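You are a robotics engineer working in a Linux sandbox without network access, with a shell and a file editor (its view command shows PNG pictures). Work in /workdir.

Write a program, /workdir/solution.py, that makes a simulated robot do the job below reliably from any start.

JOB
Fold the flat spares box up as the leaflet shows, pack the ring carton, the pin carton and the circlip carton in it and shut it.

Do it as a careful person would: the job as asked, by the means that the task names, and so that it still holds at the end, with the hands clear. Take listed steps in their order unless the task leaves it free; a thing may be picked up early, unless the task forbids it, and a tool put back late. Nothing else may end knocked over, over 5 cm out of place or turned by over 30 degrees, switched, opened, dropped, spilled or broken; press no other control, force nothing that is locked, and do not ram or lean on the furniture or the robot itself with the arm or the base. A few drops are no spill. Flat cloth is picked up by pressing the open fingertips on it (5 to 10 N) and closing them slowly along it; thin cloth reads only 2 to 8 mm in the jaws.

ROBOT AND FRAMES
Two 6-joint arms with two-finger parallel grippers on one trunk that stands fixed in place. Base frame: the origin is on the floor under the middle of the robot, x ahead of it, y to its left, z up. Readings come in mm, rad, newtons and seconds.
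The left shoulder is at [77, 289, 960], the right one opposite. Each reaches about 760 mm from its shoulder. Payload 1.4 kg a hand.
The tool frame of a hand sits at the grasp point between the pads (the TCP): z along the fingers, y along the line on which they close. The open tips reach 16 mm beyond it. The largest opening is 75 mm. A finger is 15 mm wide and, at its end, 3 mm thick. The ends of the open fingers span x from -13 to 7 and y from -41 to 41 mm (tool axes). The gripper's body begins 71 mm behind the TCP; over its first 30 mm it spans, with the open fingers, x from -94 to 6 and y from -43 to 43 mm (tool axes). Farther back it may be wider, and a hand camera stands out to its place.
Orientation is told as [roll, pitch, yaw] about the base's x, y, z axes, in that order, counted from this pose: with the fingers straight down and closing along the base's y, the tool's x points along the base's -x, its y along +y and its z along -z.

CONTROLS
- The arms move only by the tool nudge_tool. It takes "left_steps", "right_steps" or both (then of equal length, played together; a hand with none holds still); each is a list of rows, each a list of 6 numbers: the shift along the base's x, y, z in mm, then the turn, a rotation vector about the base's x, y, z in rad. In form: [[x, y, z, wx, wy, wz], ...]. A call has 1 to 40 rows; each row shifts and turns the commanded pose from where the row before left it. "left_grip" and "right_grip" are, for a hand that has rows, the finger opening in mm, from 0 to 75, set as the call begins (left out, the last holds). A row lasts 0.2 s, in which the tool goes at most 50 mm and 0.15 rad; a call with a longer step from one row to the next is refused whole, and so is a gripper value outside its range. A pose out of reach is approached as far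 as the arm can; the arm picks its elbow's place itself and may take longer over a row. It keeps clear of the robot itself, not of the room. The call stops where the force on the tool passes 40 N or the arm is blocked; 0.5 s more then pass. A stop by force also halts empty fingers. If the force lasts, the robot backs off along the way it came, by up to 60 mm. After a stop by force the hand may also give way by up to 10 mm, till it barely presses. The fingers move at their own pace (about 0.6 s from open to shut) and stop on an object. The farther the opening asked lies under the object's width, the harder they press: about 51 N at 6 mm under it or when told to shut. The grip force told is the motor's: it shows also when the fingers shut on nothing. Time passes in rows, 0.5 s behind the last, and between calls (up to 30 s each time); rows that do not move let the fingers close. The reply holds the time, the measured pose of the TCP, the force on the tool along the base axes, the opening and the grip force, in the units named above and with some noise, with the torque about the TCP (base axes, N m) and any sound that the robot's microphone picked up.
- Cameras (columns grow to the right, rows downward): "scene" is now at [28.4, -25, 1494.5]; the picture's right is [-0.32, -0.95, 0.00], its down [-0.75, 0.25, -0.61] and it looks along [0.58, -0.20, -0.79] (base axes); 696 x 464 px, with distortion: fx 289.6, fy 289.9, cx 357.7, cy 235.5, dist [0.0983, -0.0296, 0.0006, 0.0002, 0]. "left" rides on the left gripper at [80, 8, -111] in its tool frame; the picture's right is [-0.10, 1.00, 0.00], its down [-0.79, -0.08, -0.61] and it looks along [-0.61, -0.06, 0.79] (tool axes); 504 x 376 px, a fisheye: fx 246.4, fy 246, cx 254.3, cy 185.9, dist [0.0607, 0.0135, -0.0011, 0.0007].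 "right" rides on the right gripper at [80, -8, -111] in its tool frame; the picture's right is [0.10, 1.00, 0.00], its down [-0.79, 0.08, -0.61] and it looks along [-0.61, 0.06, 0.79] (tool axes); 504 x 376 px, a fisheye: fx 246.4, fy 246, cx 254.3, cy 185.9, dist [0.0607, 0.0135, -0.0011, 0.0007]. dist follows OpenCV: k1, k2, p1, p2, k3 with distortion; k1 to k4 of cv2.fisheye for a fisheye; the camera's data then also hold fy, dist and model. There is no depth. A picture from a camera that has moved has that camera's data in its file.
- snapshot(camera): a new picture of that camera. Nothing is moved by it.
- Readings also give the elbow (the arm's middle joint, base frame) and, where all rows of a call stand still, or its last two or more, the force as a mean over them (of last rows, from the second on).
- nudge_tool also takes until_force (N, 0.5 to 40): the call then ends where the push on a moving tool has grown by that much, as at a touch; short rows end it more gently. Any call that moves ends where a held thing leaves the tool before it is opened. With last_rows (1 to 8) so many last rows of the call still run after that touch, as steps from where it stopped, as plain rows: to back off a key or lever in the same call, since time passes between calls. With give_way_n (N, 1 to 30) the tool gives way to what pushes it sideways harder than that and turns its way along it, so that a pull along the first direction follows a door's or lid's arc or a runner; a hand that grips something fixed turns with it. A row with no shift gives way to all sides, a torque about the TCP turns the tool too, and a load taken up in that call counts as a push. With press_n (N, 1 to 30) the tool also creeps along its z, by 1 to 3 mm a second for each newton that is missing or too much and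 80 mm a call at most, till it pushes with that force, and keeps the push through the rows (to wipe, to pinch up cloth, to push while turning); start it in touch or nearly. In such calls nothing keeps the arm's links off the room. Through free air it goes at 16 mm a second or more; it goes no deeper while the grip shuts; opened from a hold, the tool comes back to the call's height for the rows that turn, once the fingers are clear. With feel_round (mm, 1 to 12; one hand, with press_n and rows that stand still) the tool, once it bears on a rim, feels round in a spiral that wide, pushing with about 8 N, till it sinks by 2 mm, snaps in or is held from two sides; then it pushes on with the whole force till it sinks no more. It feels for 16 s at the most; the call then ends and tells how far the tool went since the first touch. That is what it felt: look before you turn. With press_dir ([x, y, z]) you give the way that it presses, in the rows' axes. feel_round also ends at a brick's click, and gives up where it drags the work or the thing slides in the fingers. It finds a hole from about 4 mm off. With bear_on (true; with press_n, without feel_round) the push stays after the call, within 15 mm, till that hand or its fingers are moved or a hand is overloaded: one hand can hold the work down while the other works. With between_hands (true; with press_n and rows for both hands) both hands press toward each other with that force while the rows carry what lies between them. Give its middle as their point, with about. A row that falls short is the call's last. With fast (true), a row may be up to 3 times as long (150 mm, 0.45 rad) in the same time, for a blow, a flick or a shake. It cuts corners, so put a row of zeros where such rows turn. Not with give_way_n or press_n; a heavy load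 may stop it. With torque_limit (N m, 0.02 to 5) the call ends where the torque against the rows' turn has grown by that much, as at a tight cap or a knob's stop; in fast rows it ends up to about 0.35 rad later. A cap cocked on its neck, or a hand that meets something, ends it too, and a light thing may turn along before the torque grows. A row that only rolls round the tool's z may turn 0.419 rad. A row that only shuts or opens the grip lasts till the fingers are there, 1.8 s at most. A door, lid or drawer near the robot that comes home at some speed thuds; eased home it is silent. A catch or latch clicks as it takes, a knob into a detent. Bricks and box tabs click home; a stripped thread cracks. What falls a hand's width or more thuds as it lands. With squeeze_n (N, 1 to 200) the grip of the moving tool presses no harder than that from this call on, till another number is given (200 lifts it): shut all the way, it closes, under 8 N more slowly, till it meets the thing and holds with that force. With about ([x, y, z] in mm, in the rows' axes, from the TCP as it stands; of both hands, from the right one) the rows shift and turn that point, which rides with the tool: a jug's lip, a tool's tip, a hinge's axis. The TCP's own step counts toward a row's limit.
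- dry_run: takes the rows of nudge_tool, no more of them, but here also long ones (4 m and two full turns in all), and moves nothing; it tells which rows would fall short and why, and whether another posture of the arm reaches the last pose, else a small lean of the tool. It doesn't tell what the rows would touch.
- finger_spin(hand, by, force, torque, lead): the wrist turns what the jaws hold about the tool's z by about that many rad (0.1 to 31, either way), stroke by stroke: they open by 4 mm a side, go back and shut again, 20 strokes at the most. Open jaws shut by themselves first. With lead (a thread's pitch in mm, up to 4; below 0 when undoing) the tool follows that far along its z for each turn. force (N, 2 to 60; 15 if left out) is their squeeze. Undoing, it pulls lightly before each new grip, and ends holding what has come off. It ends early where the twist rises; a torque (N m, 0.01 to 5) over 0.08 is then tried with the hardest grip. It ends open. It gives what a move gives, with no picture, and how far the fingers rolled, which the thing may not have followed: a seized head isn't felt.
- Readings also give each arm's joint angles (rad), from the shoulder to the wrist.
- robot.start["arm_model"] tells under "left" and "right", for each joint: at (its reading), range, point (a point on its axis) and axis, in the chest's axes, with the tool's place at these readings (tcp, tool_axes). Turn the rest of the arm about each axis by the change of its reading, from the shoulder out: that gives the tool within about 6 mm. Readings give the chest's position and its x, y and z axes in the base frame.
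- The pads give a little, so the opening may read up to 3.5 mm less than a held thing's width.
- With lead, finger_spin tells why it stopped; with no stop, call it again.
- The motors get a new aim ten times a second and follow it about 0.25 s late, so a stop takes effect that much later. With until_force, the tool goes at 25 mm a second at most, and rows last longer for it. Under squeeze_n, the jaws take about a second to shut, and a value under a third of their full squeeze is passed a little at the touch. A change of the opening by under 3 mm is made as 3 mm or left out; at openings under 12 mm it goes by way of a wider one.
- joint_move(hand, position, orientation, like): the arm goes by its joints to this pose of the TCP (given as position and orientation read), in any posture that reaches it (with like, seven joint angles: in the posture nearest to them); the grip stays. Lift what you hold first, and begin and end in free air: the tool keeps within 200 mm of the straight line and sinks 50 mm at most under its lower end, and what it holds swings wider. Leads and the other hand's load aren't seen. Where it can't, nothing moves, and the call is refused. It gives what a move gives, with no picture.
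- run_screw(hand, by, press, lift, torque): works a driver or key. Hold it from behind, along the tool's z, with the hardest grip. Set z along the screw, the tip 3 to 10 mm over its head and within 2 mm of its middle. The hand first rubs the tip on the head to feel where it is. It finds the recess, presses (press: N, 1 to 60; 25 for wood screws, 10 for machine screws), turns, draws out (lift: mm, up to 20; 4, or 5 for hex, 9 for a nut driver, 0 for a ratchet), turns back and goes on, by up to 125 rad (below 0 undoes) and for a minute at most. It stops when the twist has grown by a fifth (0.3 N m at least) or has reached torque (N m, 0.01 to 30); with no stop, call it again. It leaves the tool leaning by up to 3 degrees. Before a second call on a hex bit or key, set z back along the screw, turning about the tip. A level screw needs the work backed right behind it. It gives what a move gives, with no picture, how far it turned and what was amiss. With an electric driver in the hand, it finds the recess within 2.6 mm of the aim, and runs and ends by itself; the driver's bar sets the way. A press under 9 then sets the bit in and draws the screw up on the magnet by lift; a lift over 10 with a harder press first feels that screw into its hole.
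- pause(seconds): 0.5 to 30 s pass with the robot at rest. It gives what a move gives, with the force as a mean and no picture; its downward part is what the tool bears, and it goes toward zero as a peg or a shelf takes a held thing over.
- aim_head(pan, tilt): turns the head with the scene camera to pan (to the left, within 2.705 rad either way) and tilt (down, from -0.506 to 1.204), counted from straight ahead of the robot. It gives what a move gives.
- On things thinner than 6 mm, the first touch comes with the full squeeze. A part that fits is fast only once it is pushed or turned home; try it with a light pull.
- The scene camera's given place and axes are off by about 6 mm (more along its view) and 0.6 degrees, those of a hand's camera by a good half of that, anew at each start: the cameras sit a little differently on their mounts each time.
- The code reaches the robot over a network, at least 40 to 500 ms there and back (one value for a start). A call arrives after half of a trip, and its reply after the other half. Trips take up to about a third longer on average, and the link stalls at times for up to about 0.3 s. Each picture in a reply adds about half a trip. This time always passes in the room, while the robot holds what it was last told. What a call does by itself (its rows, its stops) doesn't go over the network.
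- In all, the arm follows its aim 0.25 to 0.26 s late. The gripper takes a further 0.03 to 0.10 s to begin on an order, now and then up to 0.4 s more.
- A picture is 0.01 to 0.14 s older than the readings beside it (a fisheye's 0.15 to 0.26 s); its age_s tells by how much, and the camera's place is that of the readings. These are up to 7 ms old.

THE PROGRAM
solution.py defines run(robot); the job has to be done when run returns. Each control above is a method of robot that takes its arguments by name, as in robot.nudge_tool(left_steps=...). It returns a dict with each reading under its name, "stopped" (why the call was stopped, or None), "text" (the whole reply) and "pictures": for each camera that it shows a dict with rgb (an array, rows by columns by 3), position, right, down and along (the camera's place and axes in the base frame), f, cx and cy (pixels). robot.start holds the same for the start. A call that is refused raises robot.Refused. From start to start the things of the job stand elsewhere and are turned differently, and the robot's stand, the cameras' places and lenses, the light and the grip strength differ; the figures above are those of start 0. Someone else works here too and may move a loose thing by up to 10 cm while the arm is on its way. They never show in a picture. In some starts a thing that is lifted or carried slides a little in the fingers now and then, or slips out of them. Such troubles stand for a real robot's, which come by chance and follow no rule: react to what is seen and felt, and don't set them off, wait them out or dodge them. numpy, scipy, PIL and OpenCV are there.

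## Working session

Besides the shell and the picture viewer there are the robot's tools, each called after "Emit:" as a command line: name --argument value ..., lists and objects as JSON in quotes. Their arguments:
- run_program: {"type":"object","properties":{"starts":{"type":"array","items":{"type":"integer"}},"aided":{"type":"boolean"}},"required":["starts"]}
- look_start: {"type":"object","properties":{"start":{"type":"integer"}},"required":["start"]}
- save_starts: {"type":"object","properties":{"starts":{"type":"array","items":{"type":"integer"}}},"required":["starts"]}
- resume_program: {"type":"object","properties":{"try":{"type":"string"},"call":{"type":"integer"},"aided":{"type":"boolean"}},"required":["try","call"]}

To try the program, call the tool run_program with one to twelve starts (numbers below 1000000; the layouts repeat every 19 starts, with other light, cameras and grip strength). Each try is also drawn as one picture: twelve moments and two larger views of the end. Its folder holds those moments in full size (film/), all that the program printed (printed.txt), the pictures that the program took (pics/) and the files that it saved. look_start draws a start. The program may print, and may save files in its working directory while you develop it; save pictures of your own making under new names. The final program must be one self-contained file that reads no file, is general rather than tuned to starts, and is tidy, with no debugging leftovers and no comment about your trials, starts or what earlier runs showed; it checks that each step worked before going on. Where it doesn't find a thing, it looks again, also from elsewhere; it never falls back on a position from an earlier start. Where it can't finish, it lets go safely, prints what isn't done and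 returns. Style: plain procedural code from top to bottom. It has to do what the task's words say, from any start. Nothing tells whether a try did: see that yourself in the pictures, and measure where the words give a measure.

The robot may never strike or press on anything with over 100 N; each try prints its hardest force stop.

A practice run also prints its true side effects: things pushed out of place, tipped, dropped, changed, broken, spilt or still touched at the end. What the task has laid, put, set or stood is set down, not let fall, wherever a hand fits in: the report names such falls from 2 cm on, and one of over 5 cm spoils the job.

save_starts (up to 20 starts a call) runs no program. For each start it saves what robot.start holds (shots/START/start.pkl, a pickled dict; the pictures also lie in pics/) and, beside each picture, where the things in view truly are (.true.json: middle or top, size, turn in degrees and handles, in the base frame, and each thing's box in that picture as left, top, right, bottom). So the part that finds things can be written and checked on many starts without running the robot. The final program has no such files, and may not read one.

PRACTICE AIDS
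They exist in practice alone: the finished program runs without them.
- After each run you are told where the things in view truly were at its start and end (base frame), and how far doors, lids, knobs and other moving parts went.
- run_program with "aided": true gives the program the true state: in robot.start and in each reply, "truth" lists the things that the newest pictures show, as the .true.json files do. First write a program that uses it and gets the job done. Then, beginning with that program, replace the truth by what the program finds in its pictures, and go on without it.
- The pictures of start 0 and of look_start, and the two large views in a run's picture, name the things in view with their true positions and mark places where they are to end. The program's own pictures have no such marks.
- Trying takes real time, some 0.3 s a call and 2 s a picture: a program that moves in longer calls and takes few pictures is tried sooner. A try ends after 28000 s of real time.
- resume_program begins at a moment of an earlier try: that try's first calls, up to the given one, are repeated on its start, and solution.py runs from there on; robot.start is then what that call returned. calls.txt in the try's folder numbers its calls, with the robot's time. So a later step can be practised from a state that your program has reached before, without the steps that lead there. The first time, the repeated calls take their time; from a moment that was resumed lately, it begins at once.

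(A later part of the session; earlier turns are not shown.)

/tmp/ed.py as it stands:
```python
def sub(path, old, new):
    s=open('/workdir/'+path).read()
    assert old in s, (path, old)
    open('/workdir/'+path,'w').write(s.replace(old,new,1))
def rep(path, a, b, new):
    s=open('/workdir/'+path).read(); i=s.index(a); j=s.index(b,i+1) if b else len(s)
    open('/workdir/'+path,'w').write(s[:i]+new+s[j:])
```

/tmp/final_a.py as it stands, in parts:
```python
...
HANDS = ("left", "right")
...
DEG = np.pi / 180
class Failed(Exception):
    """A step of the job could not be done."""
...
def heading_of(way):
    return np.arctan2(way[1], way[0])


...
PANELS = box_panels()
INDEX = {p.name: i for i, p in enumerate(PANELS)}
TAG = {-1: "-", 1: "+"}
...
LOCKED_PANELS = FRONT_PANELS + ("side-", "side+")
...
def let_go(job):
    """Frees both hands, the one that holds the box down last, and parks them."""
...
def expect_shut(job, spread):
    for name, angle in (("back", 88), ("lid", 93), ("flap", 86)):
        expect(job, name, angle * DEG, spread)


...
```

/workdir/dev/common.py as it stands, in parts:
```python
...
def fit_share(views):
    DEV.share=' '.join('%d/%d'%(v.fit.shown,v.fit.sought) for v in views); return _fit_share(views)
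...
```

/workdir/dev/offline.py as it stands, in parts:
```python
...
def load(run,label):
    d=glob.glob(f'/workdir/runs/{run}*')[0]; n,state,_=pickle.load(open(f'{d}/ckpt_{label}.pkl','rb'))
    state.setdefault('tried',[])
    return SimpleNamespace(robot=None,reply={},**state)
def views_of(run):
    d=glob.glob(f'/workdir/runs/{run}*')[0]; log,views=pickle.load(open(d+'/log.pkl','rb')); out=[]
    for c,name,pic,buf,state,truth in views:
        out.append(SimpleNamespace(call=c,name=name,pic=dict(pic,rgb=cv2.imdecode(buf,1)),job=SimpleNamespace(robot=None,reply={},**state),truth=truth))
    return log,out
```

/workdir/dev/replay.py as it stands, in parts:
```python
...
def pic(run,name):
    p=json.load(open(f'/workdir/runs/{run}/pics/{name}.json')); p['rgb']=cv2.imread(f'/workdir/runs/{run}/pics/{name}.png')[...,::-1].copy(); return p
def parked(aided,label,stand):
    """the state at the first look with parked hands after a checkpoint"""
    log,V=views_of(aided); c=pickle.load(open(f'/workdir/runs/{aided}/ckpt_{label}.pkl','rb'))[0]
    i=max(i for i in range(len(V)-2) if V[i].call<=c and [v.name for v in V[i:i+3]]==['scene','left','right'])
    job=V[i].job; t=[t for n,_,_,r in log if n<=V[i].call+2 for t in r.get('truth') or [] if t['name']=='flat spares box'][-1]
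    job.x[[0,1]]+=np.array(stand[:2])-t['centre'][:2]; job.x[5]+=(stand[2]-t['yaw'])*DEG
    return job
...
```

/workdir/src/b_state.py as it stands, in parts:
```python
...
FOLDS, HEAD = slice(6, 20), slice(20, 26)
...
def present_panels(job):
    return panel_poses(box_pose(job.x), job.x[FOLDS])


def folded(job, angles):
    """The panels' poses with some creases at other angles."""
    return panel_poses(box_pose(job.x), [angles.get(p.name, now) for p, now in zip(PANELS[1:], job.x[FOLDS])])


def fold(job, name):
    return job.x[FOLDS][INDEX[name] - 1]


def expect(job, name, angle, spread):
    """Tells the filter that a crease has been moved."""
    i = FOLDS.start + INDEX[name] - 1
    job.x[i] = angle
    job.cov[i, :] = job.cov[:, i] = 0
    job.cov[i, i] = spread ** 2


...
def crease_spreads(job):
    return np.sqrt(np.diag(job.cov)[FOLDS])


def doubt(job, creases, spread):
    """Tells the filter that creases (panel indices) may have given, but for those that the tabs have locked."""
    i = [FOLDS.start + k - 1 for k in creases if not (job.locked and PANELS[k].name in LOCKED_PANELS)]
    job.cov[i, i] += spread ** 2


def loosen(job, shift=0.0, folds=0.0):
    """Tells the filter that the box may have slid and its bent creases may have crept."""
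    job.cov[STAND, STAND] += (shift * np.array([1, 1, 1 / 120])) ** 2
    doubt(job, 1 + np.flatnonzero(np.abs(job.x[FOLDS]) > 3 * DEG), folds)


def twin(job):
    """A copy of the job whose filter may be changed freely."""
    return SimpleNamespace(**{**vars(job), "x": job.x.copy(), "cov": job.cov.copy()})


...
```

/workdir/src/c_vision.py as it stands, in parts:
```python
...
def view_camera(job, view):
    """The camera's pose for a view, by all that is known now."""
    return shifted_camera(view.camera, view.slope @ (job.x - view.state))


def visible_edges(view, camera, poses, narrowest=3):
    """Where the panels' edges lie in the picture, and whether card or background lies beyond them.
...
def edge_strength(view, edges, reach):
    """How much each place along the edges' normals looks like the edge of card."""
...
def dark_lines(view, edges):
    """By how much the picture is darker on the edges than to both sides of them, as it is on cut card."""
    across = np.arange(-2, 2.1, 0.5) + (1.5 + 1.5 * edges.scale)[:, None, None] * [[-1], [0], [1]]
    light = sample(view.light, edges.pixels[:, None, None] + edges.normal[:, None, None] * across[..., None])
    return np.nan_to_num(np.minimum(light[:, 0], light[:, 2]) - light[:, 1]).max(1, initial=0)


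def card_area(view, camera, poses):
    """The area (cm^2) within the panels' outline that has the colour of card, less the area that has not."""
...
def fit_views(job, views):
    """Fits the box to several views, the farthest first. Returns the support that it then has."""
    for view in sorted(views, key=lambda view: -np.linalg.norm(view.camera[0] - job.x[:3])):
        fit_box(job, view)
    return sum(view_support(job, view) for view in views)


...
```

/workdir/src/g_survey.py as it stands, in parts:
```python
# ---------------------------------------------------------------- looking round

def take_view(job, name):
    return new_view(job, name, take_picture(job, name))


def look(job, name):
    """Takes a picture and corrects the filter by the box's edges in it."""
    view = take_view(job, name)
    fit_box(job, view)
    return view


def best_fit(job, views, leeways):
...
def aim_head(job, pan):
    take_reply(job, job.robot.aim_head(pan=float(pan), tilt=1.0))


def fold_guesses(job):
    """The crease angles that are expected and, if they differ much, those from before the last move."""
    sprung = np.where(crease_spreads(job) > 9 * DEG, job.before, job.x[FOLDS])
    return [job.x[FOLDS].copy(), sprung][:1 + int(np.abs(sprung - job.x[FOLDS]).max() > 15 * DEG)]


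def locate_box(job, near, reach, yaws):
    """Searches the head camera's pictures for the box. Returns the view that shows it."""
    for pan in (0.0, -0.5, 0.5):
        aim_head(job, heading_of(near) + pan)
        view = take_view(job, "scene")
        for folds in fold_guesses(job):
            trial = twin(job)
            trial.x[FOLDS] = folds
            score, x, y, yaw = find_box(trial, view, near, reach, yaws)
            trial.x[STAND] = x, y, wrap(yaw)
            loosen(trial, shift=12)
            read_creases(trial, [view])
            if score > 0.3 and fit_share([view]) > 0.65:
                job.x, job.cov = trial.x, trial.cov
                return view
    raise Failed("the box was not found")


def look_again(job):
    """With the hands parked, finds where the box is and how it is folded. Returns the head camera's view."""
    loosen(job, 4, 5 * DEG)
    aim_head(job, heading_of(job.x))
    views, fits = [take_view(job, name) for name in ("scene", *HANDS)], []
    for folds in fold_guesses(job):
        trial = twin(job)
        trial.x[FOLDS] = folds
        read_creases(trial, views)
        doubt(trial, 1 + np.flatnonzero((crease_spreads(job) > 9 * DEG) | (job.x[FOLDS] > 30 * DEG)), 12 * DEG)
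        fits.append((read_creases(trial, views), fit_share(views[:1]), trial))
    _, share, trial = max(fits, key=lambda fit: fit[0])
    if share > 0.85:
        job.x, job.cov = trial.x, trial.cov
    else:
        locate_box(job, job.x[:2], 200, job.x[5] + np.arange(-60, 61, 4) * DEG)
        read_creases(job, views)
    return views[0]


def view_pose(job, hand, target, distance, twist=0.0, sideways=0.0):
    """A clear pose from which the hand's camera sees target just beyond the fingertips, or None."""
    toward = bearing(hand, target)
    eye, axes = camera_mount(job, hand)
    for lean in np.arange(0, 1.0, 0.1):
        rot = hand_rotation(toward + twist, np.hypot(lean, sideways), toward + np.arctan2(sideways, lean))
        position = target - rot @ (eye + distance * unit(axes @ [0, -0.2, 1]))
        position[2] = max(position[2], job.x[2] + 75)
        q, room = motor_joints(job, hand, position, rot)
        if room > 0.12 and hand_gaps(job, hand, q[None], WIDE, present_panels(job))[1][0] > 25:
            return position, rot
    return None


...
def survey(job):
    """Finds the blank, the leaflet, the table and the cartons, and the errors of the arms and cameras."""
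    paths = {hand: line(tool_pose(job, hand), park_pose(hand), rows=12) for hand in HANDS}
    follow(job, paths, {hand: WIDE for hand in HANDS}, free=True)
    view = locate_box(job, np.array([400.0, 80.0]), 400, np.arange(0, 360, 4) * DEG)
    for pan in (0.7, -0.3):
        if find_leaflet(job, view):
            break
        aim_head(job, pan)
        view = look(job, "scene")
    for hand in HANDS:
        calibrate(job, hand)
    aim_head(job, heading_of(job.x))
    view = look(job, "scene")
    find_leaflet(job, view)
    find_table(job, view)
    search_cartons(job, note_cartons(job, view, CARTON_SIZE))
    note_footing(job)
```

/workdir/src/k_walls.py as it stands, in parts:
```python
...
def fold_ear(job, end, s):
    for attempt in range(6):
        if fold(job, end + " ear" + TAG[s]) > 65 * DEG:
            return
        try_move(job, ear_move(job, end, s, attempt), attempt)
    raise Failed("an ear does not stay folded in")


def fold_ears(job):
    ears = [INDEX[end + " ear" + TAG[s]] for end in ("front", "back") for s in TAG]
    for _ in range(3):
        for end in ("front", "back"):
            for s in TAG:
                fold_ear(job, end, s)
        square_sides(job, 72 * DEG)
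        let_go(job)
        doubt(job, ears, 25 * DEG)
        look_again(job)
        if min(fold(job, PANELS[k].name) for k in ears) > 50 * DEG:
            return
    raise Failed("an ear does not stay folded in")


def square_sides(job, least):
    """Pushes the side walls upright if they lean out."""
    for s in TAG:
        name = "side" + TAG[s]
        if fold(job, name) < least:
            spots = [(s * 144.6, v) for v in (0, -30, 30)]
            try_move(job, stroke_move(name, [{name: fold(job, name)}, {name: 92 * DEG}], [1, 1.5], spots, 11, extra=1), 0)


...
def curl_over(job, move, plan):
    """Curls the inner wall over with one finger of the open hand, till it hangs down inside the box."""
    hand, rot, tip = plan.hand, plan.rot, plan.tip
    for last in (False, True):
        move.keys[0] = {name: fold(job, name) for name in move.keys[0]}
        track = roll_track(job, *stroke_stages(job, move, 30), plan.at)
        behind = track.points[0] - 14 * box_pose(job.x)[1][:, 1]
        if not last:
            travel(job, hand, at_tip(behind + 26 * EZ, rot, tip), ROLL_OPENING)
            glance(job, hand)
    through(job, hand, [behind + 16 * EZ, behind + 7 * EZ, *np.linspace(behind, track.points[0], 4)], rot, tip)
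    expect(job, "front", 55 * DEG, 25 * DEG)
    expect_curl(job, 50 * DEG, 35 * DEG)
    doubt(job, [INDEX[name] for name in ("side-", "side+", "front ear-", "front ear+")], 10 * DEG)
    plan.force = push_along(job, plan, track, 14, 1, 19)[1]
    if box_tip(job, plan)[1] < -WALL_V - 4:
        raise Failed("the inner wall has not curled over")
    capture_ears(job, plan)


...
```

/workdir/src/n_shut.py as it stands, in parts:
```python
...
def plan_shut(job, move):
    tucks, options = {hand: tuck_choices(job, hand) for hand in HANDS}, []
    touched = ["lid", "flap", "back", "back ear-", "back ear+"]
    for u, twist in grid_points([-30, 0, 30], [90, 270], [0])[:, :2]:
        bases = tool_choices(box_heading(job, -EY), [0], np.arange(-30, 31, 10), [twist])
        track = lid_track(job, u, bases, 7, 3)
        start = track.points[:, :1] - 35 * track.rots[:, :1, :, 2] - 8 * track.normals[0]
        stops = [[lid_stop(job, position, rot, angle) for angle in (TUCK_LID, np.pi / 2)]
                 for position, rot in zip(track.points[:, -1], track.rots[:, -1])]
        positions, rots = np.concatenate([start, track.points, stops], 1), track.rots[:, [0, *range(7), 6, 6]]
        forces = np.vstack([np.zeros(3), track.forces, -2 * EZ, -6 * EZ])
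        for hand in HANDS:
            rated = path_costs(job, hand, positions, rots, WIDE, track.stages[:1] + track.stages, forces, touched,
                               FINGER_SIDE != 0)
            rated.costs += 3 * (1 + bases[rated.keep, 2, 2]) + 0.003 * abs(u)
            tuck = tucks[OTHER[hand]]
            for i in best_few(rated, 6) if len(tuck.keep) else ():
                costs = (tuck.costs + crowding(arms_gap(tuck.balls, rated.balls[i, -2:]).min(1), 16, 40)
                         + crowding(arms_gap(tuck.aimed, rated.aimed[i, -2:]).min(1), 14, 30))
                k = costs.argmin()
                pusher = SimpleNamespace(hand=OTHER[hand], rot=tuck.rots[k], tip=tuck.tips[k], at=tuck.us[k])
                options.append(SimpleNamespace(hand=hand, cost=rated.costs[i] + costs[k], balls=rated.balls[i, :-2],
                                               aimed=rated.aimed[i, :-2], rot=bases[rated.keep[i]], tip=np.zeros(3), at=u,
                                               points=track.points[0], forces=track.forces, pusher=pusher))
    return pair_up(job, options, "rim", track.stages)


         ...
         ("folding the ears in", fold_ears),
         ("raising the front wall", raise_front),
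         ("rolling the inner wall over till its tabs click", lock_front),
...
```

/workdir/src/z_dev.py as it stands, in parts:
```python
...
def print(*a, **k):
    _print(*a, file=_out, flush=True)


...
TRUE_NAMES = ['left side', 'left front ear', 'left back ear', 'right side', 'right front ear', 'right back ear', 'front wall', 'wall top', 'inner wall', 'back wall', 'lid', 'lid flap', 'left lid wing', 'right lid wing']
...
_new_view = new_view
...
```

View /workdir/pic.png

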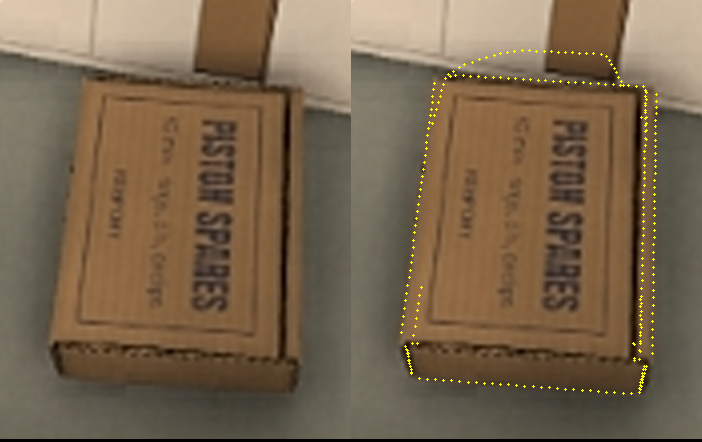

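View /workdir/pic1.png

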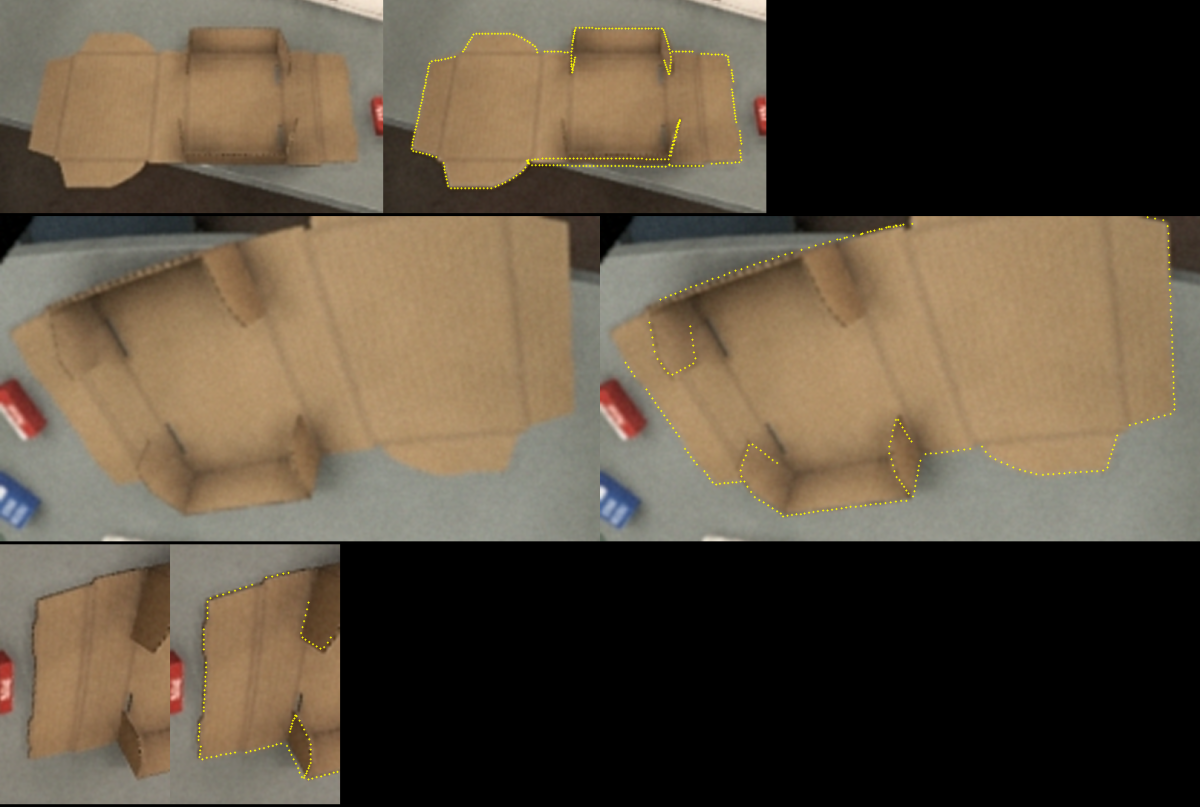

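```bash
cd /workdir && sed -n '/^def visible_edges/,/^def edge_slopes/p' src/c_vision.py | head -48; sed -n '/^def expect(/,/^def twin/p' src/b_state.py; cat > /tmp/r3.py <<'EOF'
exec(open('/workdir/dev/replay.py').read())
from scipy.spatial import cKDTree
def parts(job,view,r):
    camera, poses = view_camera(job, view), present_panels(job)
    edges = visible_edges(view, camera, poses, 0)
    if not len(edges.pixels): return 0
    shown = np.minimum(np.maximum(edge_strength(view, edges, 1.5)[1].max(1, initial=0), dark_lines(view, edges)) / 0.2, 1)
    votes = np.where(edges.backed, 1.5 * shown - 0.6, 0.6 * shown - 0.45)*np.clip(2 * edges.scale, 0.4, 1)
    d=edges.pixels[:,None]-edges.pixels; across=np.abs((d*edges.normal[:,None]).sum(-1))
    near=(across<r)&(np.linalg.norm(d,axis=-1)<np.hypot(r,3*edges.scale)[:,None])&(np.abs(edges.normal@edges.normal.T)>0.9)&(edges.panel[:,None]!=edges.panel)
    twice=near.any(1)
    return np.where(twice&(votes>0),0.5*votes,votes).sum()+card_area(view,camera,poses)/3
def table(job,views,name,angles):
    _read(job,views) if 0 else None
    for a in angles:
        t=twin(job); expect(t,name,a*DEG,3*DEG); fit_views(t,views)
        print(name,a,'->%.0f'%(fold(t,name)/DEG),[np.array([parts(t,v,r) for v in views]) for r in (0,2,4)])
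job=parked('121_start153','raise_front',(453,125,15))
for n,a in (('front ear-',73),('front ear+',81),('back ear+',85)): expect(job,n,a*DEG,3*DEG)
views=[_new_view(job,n[4:],pic('120_start153',n)) for n in ('367_scene','368_left','369_right')]
table(job,views,'back ear-',(0,80))
job=parked('121_start143','end',(394,83,8)); expect_shut(job,2*DEG)
views=[_new_view(job,n.split('_')[1],pic('120_start143',n)) for n in ('709_scene','710_left','711_right')]
table(job,views,'wing+',(21,88))
EOF
python3 /tmp/r3.py
```

```text
def visible_edges(view, camera, poses, narrowest=3):
    """Where the panels' edges lie in the picture, and whether card or background lies beyond them.

    Panels that are seen so much on edge that they are under narrowest pixels wide are left out.
    """
    panel, crease = EDGES.panel, EDGES.crease
    rots = np.array([p[1] for p in poses])[panel]
    points = np.array([p[0] for p in poses])[panel] + np.einsum("nij,nj->ni", rots, EDGES.at)
    outward = np.einsum("nij,nj->ni", rots, EDGES.normal)
    along = np.cross(rots[..., 2], outward)
    ray = unit(points - camera[0])
    facing = -(ray * rots[..., 2]).sum(1)
    across = unit(np.cross(along, ray))
    across *= np.sign((across * outward).sum(1))[:, None]
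    points = points + HALF_CARD * np.where(crease[:, None], across, rots[..., 2] * np.sign(facing)[:, None])
    pixels = project(view.picture, camera, points)
    gradient = np.stack([project(view.picture, camera, points + e) - pixels for e in np.eye(3)], -1)
    normal = unit(np.einsum("nij,nj->ni", gradient, along)[:, ::-1] * [1, -1])
    scale = np.einsum("ni,nij,nj->n", normal, gradient, across)
    normal *= np.sign(scale)[:, None]
    scale = np.maximum(np.abs(scale), 0.05)
    rows = np.arange(len(panel))
    depths = ray_depths(poses, camera[0], points - across * 1.0, 1.0)
    depths[panel, rows] = np.inf
    distance = np.linalg.norm(points - camera[0], axis=1)
    seen = depths.min(0) > 1 - 5 / distance
    depths = ray_depths(poses, camera[0], points + across * (1.5 + 2.5 / scale)[:, None])
    depths[panel, rows] = np.inf
    backed = np.isfinite(depths.min(0))
    seen &= ~(backed & (crease | (depths.min(0) < 1 + 7 / distance)))
    seen &= (sample(view.mask, pixels, 1.0) < 0.5) & (local(camera, points)[:, 2] > 20)
    seen &= np.abs(facing) * scale * 35 >= narrowest
    return SimpleNamespace(panel=panel[seen], points=points[seen], pixels=pixels[seen], normal=normal[seen],
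                           scale=scale[seen], backed=backed[seen],
                           gradient=np.einsum("ni,nij->nj", normal, gradient)[seen])


def card_warmth(view, edges):
    inside = sample(view.warmth, edges.pixels - 5 * edges.normal)
    inside = inside[np.isfinite(inside)]
    return float(np.clip(np.percentile(inside, 75), 0.22, 0.75)) if len(inside) > 10 else 0.45


def edge_strength(view, edges, reach):
    """How much each place along the edges' normals looks like the edge of card."""
    offsets = np.arange(-reach - 2.5, reach + 2.6, 0.5)
    pixels = edges.pixels[:, None] + edges.normal[:, None] * offsets[:, None]
    warmth, light = sample(view.warmth, pixels), sample(view.light, pixels)
def expect(job, name, angle, spread):
    """Tells the filter that a crease has been moved."""
    i = FOLDS.start + INDEX[name] - 1
    job.x[i] = angle
    job.cov[i, :] = job.cov[:, i] = 0
    job.cov[i, i] = spread ** 2


def expect_curl(job, angle, spread):
    """Tells the filter the angle between the front and the inner wall, which the rim's two creases share."""
    share = np.interp(angle, [0, 60 * DEG, np.pi], [0, 52 * DEG, 78 * DEG])
    expect(job, "rim", share, spread)
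    expect(job, "inner", angle - share, 4 * DEG)


def crease_spreads(job):
    return np.sqrt(np.diag(job.cov)[FOLDS])


def doubt(job, creases, spread):
    """Tells the filter that creases (panel indices) may have given, but for those that the tabs have locked."""
    i = [FOLDS.start + k - 1 for k in creases if not (job.locked and PANELS[k].name in LOCKED_PANELS)]
    job.cov[i, i] += spread ** 2


def loosen(job, shift=0.0, folds=0.0):
    """Tells the filter that the box may have slid and its bent creases may have crept."""
    job.cov[STAND, STAND] += (shift * np.array([1, 1, 1 / 120])) ** 2
    doubt(job, 1 + np.flatnonzero(np.abs(job.x[FOLDS]) > 3 * DEG), folds)


def twin(job):
back ear- 0 ->0 [array([323., 357., 127.]), array([323., 355., 127.]), array([323., 355., 127.])]
back ear- 80 ->79 [array([321., 349., 125.]), array([321., 347., 125.]), array([320., 347., 125.])]
wing+ 21 ->21 [array([123., 123.,  48.]), array([117., 120.,  48.]), array([111., 117.,  46.])]
wing+ 88 ->88 [array([121., 119.,  44.]), array([112., 114.,  43.]), array([107., 111.,  41.])]
```

```bash
cd /workdir && cat > dev/gains.py <<'EOF'
exec(open('/workdir/dev/offline.py').read())
cv2.setNumThreads(1); res=[]
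for d in sorted(glob.glob('/workdir/runs/118_*')+glob.glob('/workdir/runs/121_*'))[int(sys.argv[1])::2]:
    run=os.path.basename(d); log,V=views_of(run)
    for i in range(len(V)-2):
        g=V[i:i+3]
        if [u.name for u in g]!=['scene','left','right'] or g[2].call-g[0].call!=2: continue
        job=g[0].job; T={}; [T.update(v.truth) for v in g]
        t=np.array([T.get(n,{}).get('now',np.nan) for n in TRUE_NAMES])
        for k,a in enumerate(t):
            if np.isfinite(a) and not (job.locked and PANELS[k+1].name in LOCKED_PANELS): expect(job,PANELS[k+1].name,a*DEG,3*DEG)
        if crease_spreads(job).max()>9*DEG: [expect(job,PANELS[k+1].name,job.x[FOLDS][k],3*DEG) for k in np.flatnonzero(crease_spreads(job)>9*DEG)]
        views=[_new_view(u.job,u.name,u.pic) for u in g]; base=fit_views(job,views); base=fit_views(twin(job),views)
        for k in np.flatnonzero(np.isfinite(t)&(t>30)):
            name=PANELS[k+1].name
            if name in('rim','inner') or (job.locked and name in LOCKED_PANELS): continue
            row=[]
            for a in range(0,121 if name not in('back','lid') else 97,20):
                tr=twin(job); expect(tr,name,a*DEG,7*DEG); s=fit_views(tr,views); row.append((fold(tr,name)/DEG-t[k],s-base))
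            res.append((run,g[0].call,name,t[k],row))
    pickle.dump(res,open('/tmp/gains%s.pkl'%sys.argv[1],'wb'))
EOF
(timeout 560 python3 dev/gains.py 0 & timeout 560 python3 dev/gains.py 1; wait) 2>&1 | tail -3; python3 - <<'EOF'
import pickle,numpy as np,collections
R=pickle.load(open('/tmp/gains0.pkl','rb'))+pickle.load(open('/tmp/gains1.pkl','rb')); print(len(R),len({r[0] for r in R}))
by=collections.defaultdict(list)
for run,c,name,t,row in R:
    w=[s for d,s in row if abs(d)>15]; low=[s for d,s in row if d<-35]
    if w: by[name].append((max(w),np.median(low) if low else np.nan))
for n,v in by.items():
    v=np.array(v); print('%-11s n=%2d false gain max %5.0f p90 %5.0f | true gain over a much lower angle: p10 %4.0f median %4.0f'%(n,len(v),v[:,0].max(),np.percentile(v[:,0],90),-np.nanpercentile(v[:,1],90),-np.nanmedian(v[:,1])))
EOF
```

```text
210 14
side-       n=15 false gain max   -11 p90   -17 | true gain over a much lower angle: p10   66 median   84
front ear-  n= 9 false gain max     3 p90     3 | true gain over a much lower angle: p10   18 median   25
back ear-   n=48 false gain max     2 p90     1 | true gain over a much lower angle: p10   15 median   21
side+       n=11 false gain max   -57 p90   -69 | true gain over a much lower angle: p10   90 median  106
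back ear+   n=33 false gain max    -9 p90   -11 | true gain over a much lower angle: p10   22 median   28
flap        n=16 false gain max    18 p90   -13 | true gain over a much lower angle: p10   46 median   54
wing-       n=26 false gain max    18 p90    12 | true gain over a much lower angle: p10   14 median   28
wing+       n=16 false gain max   -13 p90   -20 | true gain over a much lower angle: p10   27 median   33
back        n=16 false gain max   -55 p90  -111 | true gain over a much lower angle: p10  150 median  179
lid         n=16 false gain max   -35 p90   -57 | true gain over a much lower angle: p10   86 median  119
front ear+  n= 2 false gain max     4 p90     3 | true gain over a much lower angle: p10   23 median   26
front       n= 2 false gain max   -23 p90   -23 | true gain over a much lower angle: p10  128 median  130
```

```bash
cd /workdir && python3 - <<'EOF'
exec(open('/workdir/dev/ed.py').read())
rep('src/g_survey.py','def look_again(job):','def view_pose(','''def read_box(job, views, unsure):
    """Fits the box to several views, then searches once more for each crease that is bent or unsure.

    Only an angle for which the views speak clearly replaces the one before.
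    """
    read_creases(job, views)
    support = fit_views(twin(job), views)
    for k in 1 + np.flatnonzero(unsure | (job.x[FOLDS] > 30 * DEG)):
        trial = twin(job)
        doubt(trial, [k], 12 * DEG)
        found = read_creases(trial, views)
        if found > support + CLEAR_GAIN:
            job.x, job.cov, support = trial.x, trial.cov, found
    return SimpleNamespace(x=job.x, cov=job.cov, support=fit_views(twin(job), views), share=fit_share(views[:1]))


def look_again(job):
    """With the hands parked, finds where the box is and how it is folded. Returns the head camera's view."""
    loosen(job, 4, 5 * DEG)
    aim_head(job, heading_of(job.x))
    views, unsure, fits = [take_view(job, name) for name in ("scene", *HANDS)], crease_spreads(job) > 9 * DEG, []
    for folds in fold_guesses(job):
        trial = twin(job)
        trial.x[FOLDS] = folds
        fits.append(read_box(trial, views, unsure))
    best = max(fits, key=lambda fit: fit.support)
    if best.share < 0.85 and locate_box(job, job.x[:2], 200, job.x[5] + np.arange(-60, 61, 4) * DEG):
        best = max(best, read_box(job, views, unsure), key=lambda fit: fit.support)
    elif best.share < 0.7:
        raise Failed("the box was not found")
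    job.x, job.cov = best.x, best.cov
    return views[0]


''')
sub('src/g_survey.py','''"""Searches the head camera's pictures for the box. Returns the view that shows it."""''','''"""Searches the head camera's pictures for the box. Returns the view that shows it, or None."""''')
sub('src/g_survey.py','''                return view
    raise Failed("the box was not found")
''','''                return view
    return None
''')
sub('src/g_survey.py','''400, np.arange(0, 360, 4) * DEG)
''','''400, np.arange(0, 360, 4) * DEG)
    if view is None:
        raise Failed("the box was not found")
''')
sub('src/g_survey.py','''looking round

def take_view''','''looking round

CLEAR_GAIN = 16.0  # the support by which a new reading of a crease has to beat one that was thought sure


def take_view''')
rep('src/k_walls.py','def fold_ears(job):','def square_sides','''def fold_ears(job):
    """Folds the ears in under the hands' cameras, and again any that a look from afar then casts doubt on."""
    ears = [INDEX[end + " ear" + TAG[s]] for end in ("front", "back") for s in TAG]
    for looks_left in (2, 1, 0):
        for end in ("front", "back"):
            for s in TAG:
                fold_ear(job, end, s)
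        square_sides(job, 72 * DEG)
        if looks_left:
            let_go(job)
            doubt(job, ears, 25 * DEG)
            look_again(job)
        if min(fold(job, PANELS[k].name) for k in ears) > 50 * DEG:
            return
    raise Failed("an ear does not stay folded in")


''')
EOF
grep -n "locate_box\|look_again\|_read\b\|read_creases" dev/common.py | cut -c1-160; sed -n '/^def twin/,/^def [a-z]*_/p' src/b_state.py | head -8; ./build.py all
cat > /tmp/r4.py <<'EOF'
exec(open('/workdir/dev/replay.py').read())
import time
read_creases=_read; fit_share=_fit_share
def play(job,pics,truth=''):
    it=iter(pics); last=[None]
    def tv(j,name):
        last[0]=next(it,last[0]); return _new_view(j,name,last[0])
    globals().update(take_view=tv,aim_head=lambda j,p:None)
    t0=time.process_time()
    try: look_again(job); print('  ',job.x[FOLDS]/DEG,job.x[:2],'%.0fs'%(time.process_time()-t0),flush=True)
    except Failed as e: print('   failed',e)
    if len(truth): print('   true',truth)
if sys.argv[1]=='0':
    for names in (('709_scene','710_left','711_right','713_scene'),('732_scene','733_left','734_right','740_scene')):
        print(143); play(parked('121_start143','end',(394,83,8)),[pic('120_start143',n) for n in names])
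    job=parked('121_start153','raise_front',(453,125,15))
    for n,a in (('front ear-',73),('front ear+',81),('back ear+',85),('back ear-',80)): expect(job,n,a*DEG,3*DEG)
    print(153); play(job,[pic('120_start153',n) for n in ('367_scene','368_left','369_right')])
for run,c in [[('118_start131',631),('118_start133',345),('121_start153',520),('118_start136',552)],[('114_start124',635),('114_start125',632),('118_start139',483),('113_start87',609),('118_start133',359),('118_start131',654)]][int(sys.argv[1])]:
    log,V=views_of(run); g=[v for v in V if c<=v.call<=c+4]; T={}; [T.update(v.truth) for v in g]
    print(run,c); play(g[0].job,[v.pic for v in g if v.call<=c+2 or v.name=='scene'],np.array([T.get(n,{}).get('now',np.nan) for n in TRUE_NAMES]))
EOF
(timeout 560 python3 /tmp/r4.py 0 > /tmp/o1.txt 2>&1 & timeout 560 python3 /tmp/r4.py 1 > /tmp/o2.txt 2>&1; wait); cat /tmp/o1.txt /tmp/o2.txt
```

```text
20:_glance=glance; _look_again=look_again; _read=read_creases; _fit_share=fit_share
26:def look_again(job):
27:    try: return _look_again(job)
def twin(job):
    """A copy of the job whose filter may be changed freely."""
    return SimpleNamespace(**{**vars(job), "x": job.x.copy(), "cov": job.cov.copy()})


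def joint_terms(hand, q, way):
143
Traceback (most recent call last):
  File "/tmp/r4.py", line 15, in <module>
    print(143); play(parked('121_start143','end',(394,83,8)),[pic('120_start143',n) for n in names])
                ~~~~^^^^^^^^^^^^^^^^^^^^^^^^^^^^^^^^^^^^^^^^^^^^^^^^^^^^^^^^^^^^^^^^^^^^^^^^^^^^^^^^
  File "/tmp/r4.py", line 10, in play
    try: look_again(job); print('  ',job.x[FOLDS]/DEG,job.x[:2],'%.0fs'%(time.process_time()-t0),flush=True)
         ~~~~~~~~~~^^^^^
  File "solution.py", line 3396, in look_again
AttributeError: 'types.SimpleNamespace' object has no attribute 'share'
114_start124 635
Traceback (most recent call last):
  File "/tmp/r4.py", line 21, in <module>
    print(run,c); play(g[0].job,[v.pic for v in g if v.call<=c+2 or v.name=='scene'],np.array([T.get(n,{}).get('now',np.nan) for n in TRUE_NAMES]))
                  ~~~~^^^^^^^^^^^^^^^^^^^^^^^^^^^^^^^^^^^^^^^^^^^^^^^^^^^^^^^^^^^^^^^^^^^^^^^^^^^^^^^^^^^^^^^^^^^^^^^^^^^^^^^^^^^^^^^^^^^^^^^^^^^^^
  File "/tmp/r4.py", line 10, in play
    try: look_again(job); print('  ',job.x[FOLDS]/DEG,job.x[:2],'%.0fs'%(time.process_time()-t0),flush=True)
         ~~~~~~~~~~^^^^^
  File "solution.py", line 3396, in look_again
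AttributeError: 'types.SimpleNamespace' object has no attribute 'share'
```

```bash
cd /workdir && cat /tmp/r4.py && cat dev/replay.py && cat src/g_survey.py 2>/dev/null || ls src
```

```text
exec(open('/workdir/dev/replay.py').read())
import time
read_creases=_read; fit_share=_fit_share
def play(job,pics,truth=''):
    it=iter(pics); last=[None]
    def tv(j,name):
        last[0]=next(it,last[0]); return _new_view(j,name,last[0])
    globals().update(take_view=tv,aim_head=lambda j,p:None)
    t0=time.process_time()
    try: look_again(job); print('  ',job.x[FOLDS]/DEG,job.x[:2],'%.0fs'%(time.process_time()-t0),flush=True)
    except Failed as e: print('   failed',e)
    if len(truth): print('   true',truth)
if sys.argv[1]=='0':
    for names in (('709_scene','710_left','711_right','713_scene'),('732_scene','733_left','734_right','740_scene')):
        print(143); play(parked('121_start143','end',(394,83,8)),[pic('120_start143',n) for n in names])
    job=parked('121_start153','raise_front',(453,125,15))
    for n,a in (('front ear-',73),('front ear+',81),('back ear+',85),('back ear-',80)): expect(job,n,a*DEG,3*DEG)
    print(153); play(job,[pic('120_start153',n) for n in ('367_scene','368_left','369_right')])
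for run,c in [[('118_start131',631),('118_start133',345),('121_start153',520),('118_start136',552)],[('114_start124',635),('114_start125',632),('118_start139',483),('113_start87',609),('118_start133',359),('118_start131',654)]][int(sys.argv[1])]:
    log,V=views_of(run); g=[v for v in V if c<=v.call<=c+4]; T={}; [T.update(v.truth) for v in g]
    print(run,c); play(g[0].job,[v.pic for v in g if v.call<=c+2 or v.name=='scene'],np.array([T.get(n,{}).get('now',np.nan) for n in TRUE_NAMES]))
"""replays look_again on the pictures of an unaided run, with the calibration of an aided run on the same start"""
exec(open('/workdir/dev/offline.py').read())
cv2.setNumThreads(1); np.set_printoptions(precision=0,suppress=True,linewidth=200)
def pic(run,name):
    p=json.load(open(f'/workdir/runs/{run}/pics/{name}.json')); p['rgb']=cv2.imread(f'/workdir/runs/{run}/pics/{name}.png')[...,::-1].copy(); return p
def parked(aided,label,stand):
    """the state at the first look with parked hands after a checkpoint"""
    log,V=views_of(aided); c=pickle.load(open(f'/workdir/runs/{aided}/ckpt_{label}.pkl','rb'))[0]
    i=max(i for i in range(len(V)-2) if V[i].call<=c and [v.name for v in V[i:i+3]]==['scene','left','right'])
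    job=V[i].job; t=[t for n,_,_,r in log if n<=V[i].call+2 for t in r.get('truth') or [] if t['name']=='flat spares box'][-1]
    job.x[[0,1]]+=np.array(stand[:2])-t['centre'][:2]; job.x[5]+=(stand[2]-t['yaw'])*DEG
    return job
def overlay(job,view,box=None,z=4):
    im=cv2.resize(view.picture['rgb'][...,::-1],None,fx=z,fy=z,interpolation=cv2.INTER_CUBIC); raw=im.copy()
    e=visible_edges(view,view_camera(job,view),present_panels(job),0)
    for p in e.pixels: cv2.circle(im,tuple(((p+.5)*z).astype(int)),1,(0,255,255),-1)
    a,b=(e.pixels.min(0)-12).clip(0)*z,(e.pixels.max(0)+12)*z; s=np.s_[int(a[1]):int(b[1]),int(a[0]):int(b[0])]
    return np.hstack([raw[s],im[s]])
def tile(ims):
    w=max(i.shape[1] for i in ims); cv2.imwrite('/workdir/pic.png',np.vstack([np.pad(i,((0,4),(0,w-i.shape[1]),(0,0))) for i in ims]))
def again(job,views):
    fits=[]
    for folds in fold_guesses(job):
        trial=twin(job); trial.x[FOLDS]=folds; s=_read(trial,views); print('  first %.0f'%s,trial.x[FOLDS]/DEG,'%.2f'%_fit_share(views[:1]))
        doubt(trial, 1 + np.flatnonzero((crease_spreads(job) > 9 * DEG) | (job.x[FOLDS] > 30 * DEG)), 12 * DEG)
        fits.append((_read(trial,views),_fit_share(views[:1]),trial)); print('  second %.0f'%fits[-1][0],trial.x[FOLDS]/DEG,'%.2f'%fits[-1][1])
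    return max(fits,key=lambda f:f[0])[2]
# ---------------------------------------------------------------- looking round

CLEAR_GAIN = 16.0  # the support by which a new reading of a crease has to beat one that was thought sure


def take_view(job, name):
    return new_view(job, name, take_picture(job, name))


def look(job, name):
    """Takes a picture and corrects the filter by the box's edges in it."""
    view = take_view(job, name)
    fit_box(job, view)
    return view


def best_fit(job, views, leeways):
    """A copy of the job that is fitted to the views. Each leeway (shift, creases) is tried till one fits well."""
    fits = []
    for shift, folds in leeways:
        trial = twin(job)
        loosen(trial, shift, folds)
        fits.append((read_creases(trial, views), trial, [view.fit for view in views]))
        if min(fit_share(views), fit_share(views[:1])) > 0.8:
            break
    _, trial, found = max(fits, key=lambda fit: fit[0])
    for view, fit in zip(views, found):
        view.fit = fit
    return trial


def glance(job, hand):
    """Checks the box with a hand's camera, and with the other cameras too if anything is in doubt.

    Returns the share of the box's outline that the hand's camera bears out.
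    """
    loosen(job, 1.0, 0.5 * DEG)
    views, trial = [take_view(job, hand)], twin(job)
    fit_box(trial, views[0])
    if crease_spreads(job).max() > 6 * DEG or fit_share(views) < 0.75:
        views += [take_view(job, name) for name in (OTHER[hand], "scene")]
        trial = best_fit(job, views, [(0, 0), (6, 4 * DEG)])
    if fit_share(views) < 0.65 and fit_share(views[2:]) < 0.85:
        raise Failed("the box does not look as it should")
    job.x, job.cov = trial.x, trial.cov
    return fit_share(views[:1])


def aim_head(job, pan):
    take_reply(job, job.robot.aim_head(pan=float(pan), tilt=1.0))


def fold_guesses(job):
    """The crease angles that are expected and, if they differ much, those from before the last move."""
    sprung = np.where(crease_spreads(job) > 9 * DEG, job.before, job.x[FOLDS])
    return [job.x[FOLDS].copy(), sprung][:1 + int(np.abs(sprung - job.x[FOLDS]).max() > 15 * DEG)]


def locate_box(job, near, reach, yaws):
    """Searches the head camera's pictures for the box. Returns the view that shows it, or None."""
    for pan in (0.0, -0.5, 0.5):
        aim_head(job, heading_of(near) + pan)
        view = take_view(job, "scene")
        for folds in fold_guesses(job):
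            trial = twin(job)
            trial.x[FOLDS] = folds
            score, x, y, yaw = find_box(trial, view, near, reach, yaws)
            trial.x[STAND] = x, y, wrap(yaw)
            loosen(trial, shift=12)
            read_creases(trial, [view])
            if score > 0.3 and fit_share([view]) > 0.65:
                job.x, job.cov = trial.x, trial.cov
                return view
    return None


def read_box(job, views, unsure):
    """Fits the box to several views, then searches once more for each crease that is bent or unsure.

    Only an angle for which the views speak clearly replaces the one before.
    """
    read_creases(job, views)
    support = fit_views(twin(job), views)
    for k in 1 + np.flatnonzero(unsure | (job.x[FOLDS] > 30 * DEG)):
        trial = twin(job)
        doubt(trial, [k], 12 * DEG)
        found = read_creases(trial, views)
        if found > support + CLEAR_GAIN:
            job.x, job.cov, support = trial.x, trial.cov, found
    return SimpleNamespace(x=job.x, cov=job.cov, support=fit_views(twin(job), views), share=fit_share(views[:1]))


def look_again(job):
    """With the hands parked, finds where the box is and how it is folded. Returns the head camera's view."""
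    loosen(job, 4, 5 * DEG)
    aim_head(job, heading_of(job.x))
    views, unsure, fits = [take_view(job, name) for name in ("scene", *HANDS)], crease_spreads(job) > 9 * DEG, []
    for folds in fold_guesses(job):
        trial = twin(job)
        trial.x[FOLDS] = folds
        fits.append(read_box(trial, views, unsure))
    best = max(fits, key=lambda fit: fit.support)
    if best.share < 0.85 and locate_box(job, job.x[:2], 200, job.x[5] + np.arange(-60, 61, 4) * DEG):
        best = max(best, read_box(job, views, unsure), key=lambda fit: fit.support)
    elif best.share < 0.7:
        raise Failed("the box was not found")
    job.x, job.cov = best.x, best.cov
    return views[0]


def view_pose(job, hand, target, distance, twist=0.0, sideways=0.0):
    """A clear pose from which the hand's camera sees target just beyond the fingertips, or None."""
    toward = bearing(hand, target)
    eye, axes = camera_mount(job, hand)
    for lean in np.arange(0, 1.0, 0.1):
        rot = hand_rotation(toward + twist, np.hypot(lean, sideways), toward + np.arctan2(sideways, lean))
        position = target - rot @ (eye + distance * unit(axes @ [0, -0.2, 1]))
        position[2] = max(position[2], job.x[2] + 75)
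        q, room = motor_joints(job, hand, position, rot)
        if room > 0.12 and hand_gaps(job, hand, q[None], WIDE, present_panels(job))[1][0] > 25:
            return position, rot
    return None


def calibrate(job, hand):
    """Looks at the flat blank from several postures, which shows the arm's and the camera's errors."""
    fingers = 0
    for twist, sideways, distance in ((0, 0, 300), (0.9, 0.3, 260), (-0.9, -0.3, 260), (0, 0, 235)):
        pose = view_pose(job, hand, in_box(job, [0, 30, 0]), distance, twist, sideways)
        if pose is None:
            continue
        travel(job, hand, pose, WIDE)
        wait(job, 0.5)
        picture = take_picture(job, hand)
        if fingers < 2:
            fingers += fit_fingers(job, hand, picture)
        view, trial = new_view(job, hand, picture), twin(job)
        fit_box(trial, view)
        if fit_share([view]) > 0.7:
            job.x, job.cov = trial.x, trial.cov
        else:
            park(job, hand)
            look_again(job)
    park(job, hand)


def note_cartons(job, view, names):
    """Notes where a view shows these cartons. Returns those that it does not show."""
    return [name for name in names if not find_carton(job, view, name, np.array([420.0, 0, 0]), 480)]


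def search_cartons(job, names):
    """Looks for cartons with the head, then with the hands' cameras. Returns those that were not found."""
    for pan in (-0.4, 0.3):
        if names:
            aim_head(job, pan)
            names = note_cartons(job, look(job, "scene"), names)
    aim_head(job, heading_of(job.x))
    for hand, x, y in (("right", 270, -120), ("right", 480, -120), ("left", 270, 150), ("left", 480, 150)):
        pose = view_pose(job, hand, np.array([x, y, job.x[2]]), 330) if names else None
        if pose is not None:
            travel(job, hand, pose, WIDE)
            names = note_cartons(job, look(job, hand), names)
            park(job, hand)
    return names


def survey(job):
    """Finds the blank, the leaflet, the table and the cartons, and the errors of the arms and cameras."""
    paths = {hand: line(tool_pose(job, hand), park_pose(hand), rows=12) for hand in HANDS}
    follow(job, paths, {hand: WIDE for hand in HANDS}, free=True)
    view = locate_box(job, np.array([400.0, 80.0]), 400, np.arange(0, 360, 4) * DEG)
    if view is None:
        raise Failed("the box was not found")
    for pan in (0.7, -0.3):
        if find_leaflet(job, view):
            break
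        aim_head(job, pan)
        view = look(job, "scene")
    for hand in HANDS:
        calibrate(job, hand)
    aim_head(job, heading_of(job.x))
    view = look(job, "scene")
    find_leaflet(job, view)
    find_table(job, view)
    search_cartons(job, note_cartons(job, view, CARTON_SIZE))
    note_footing(job)
```

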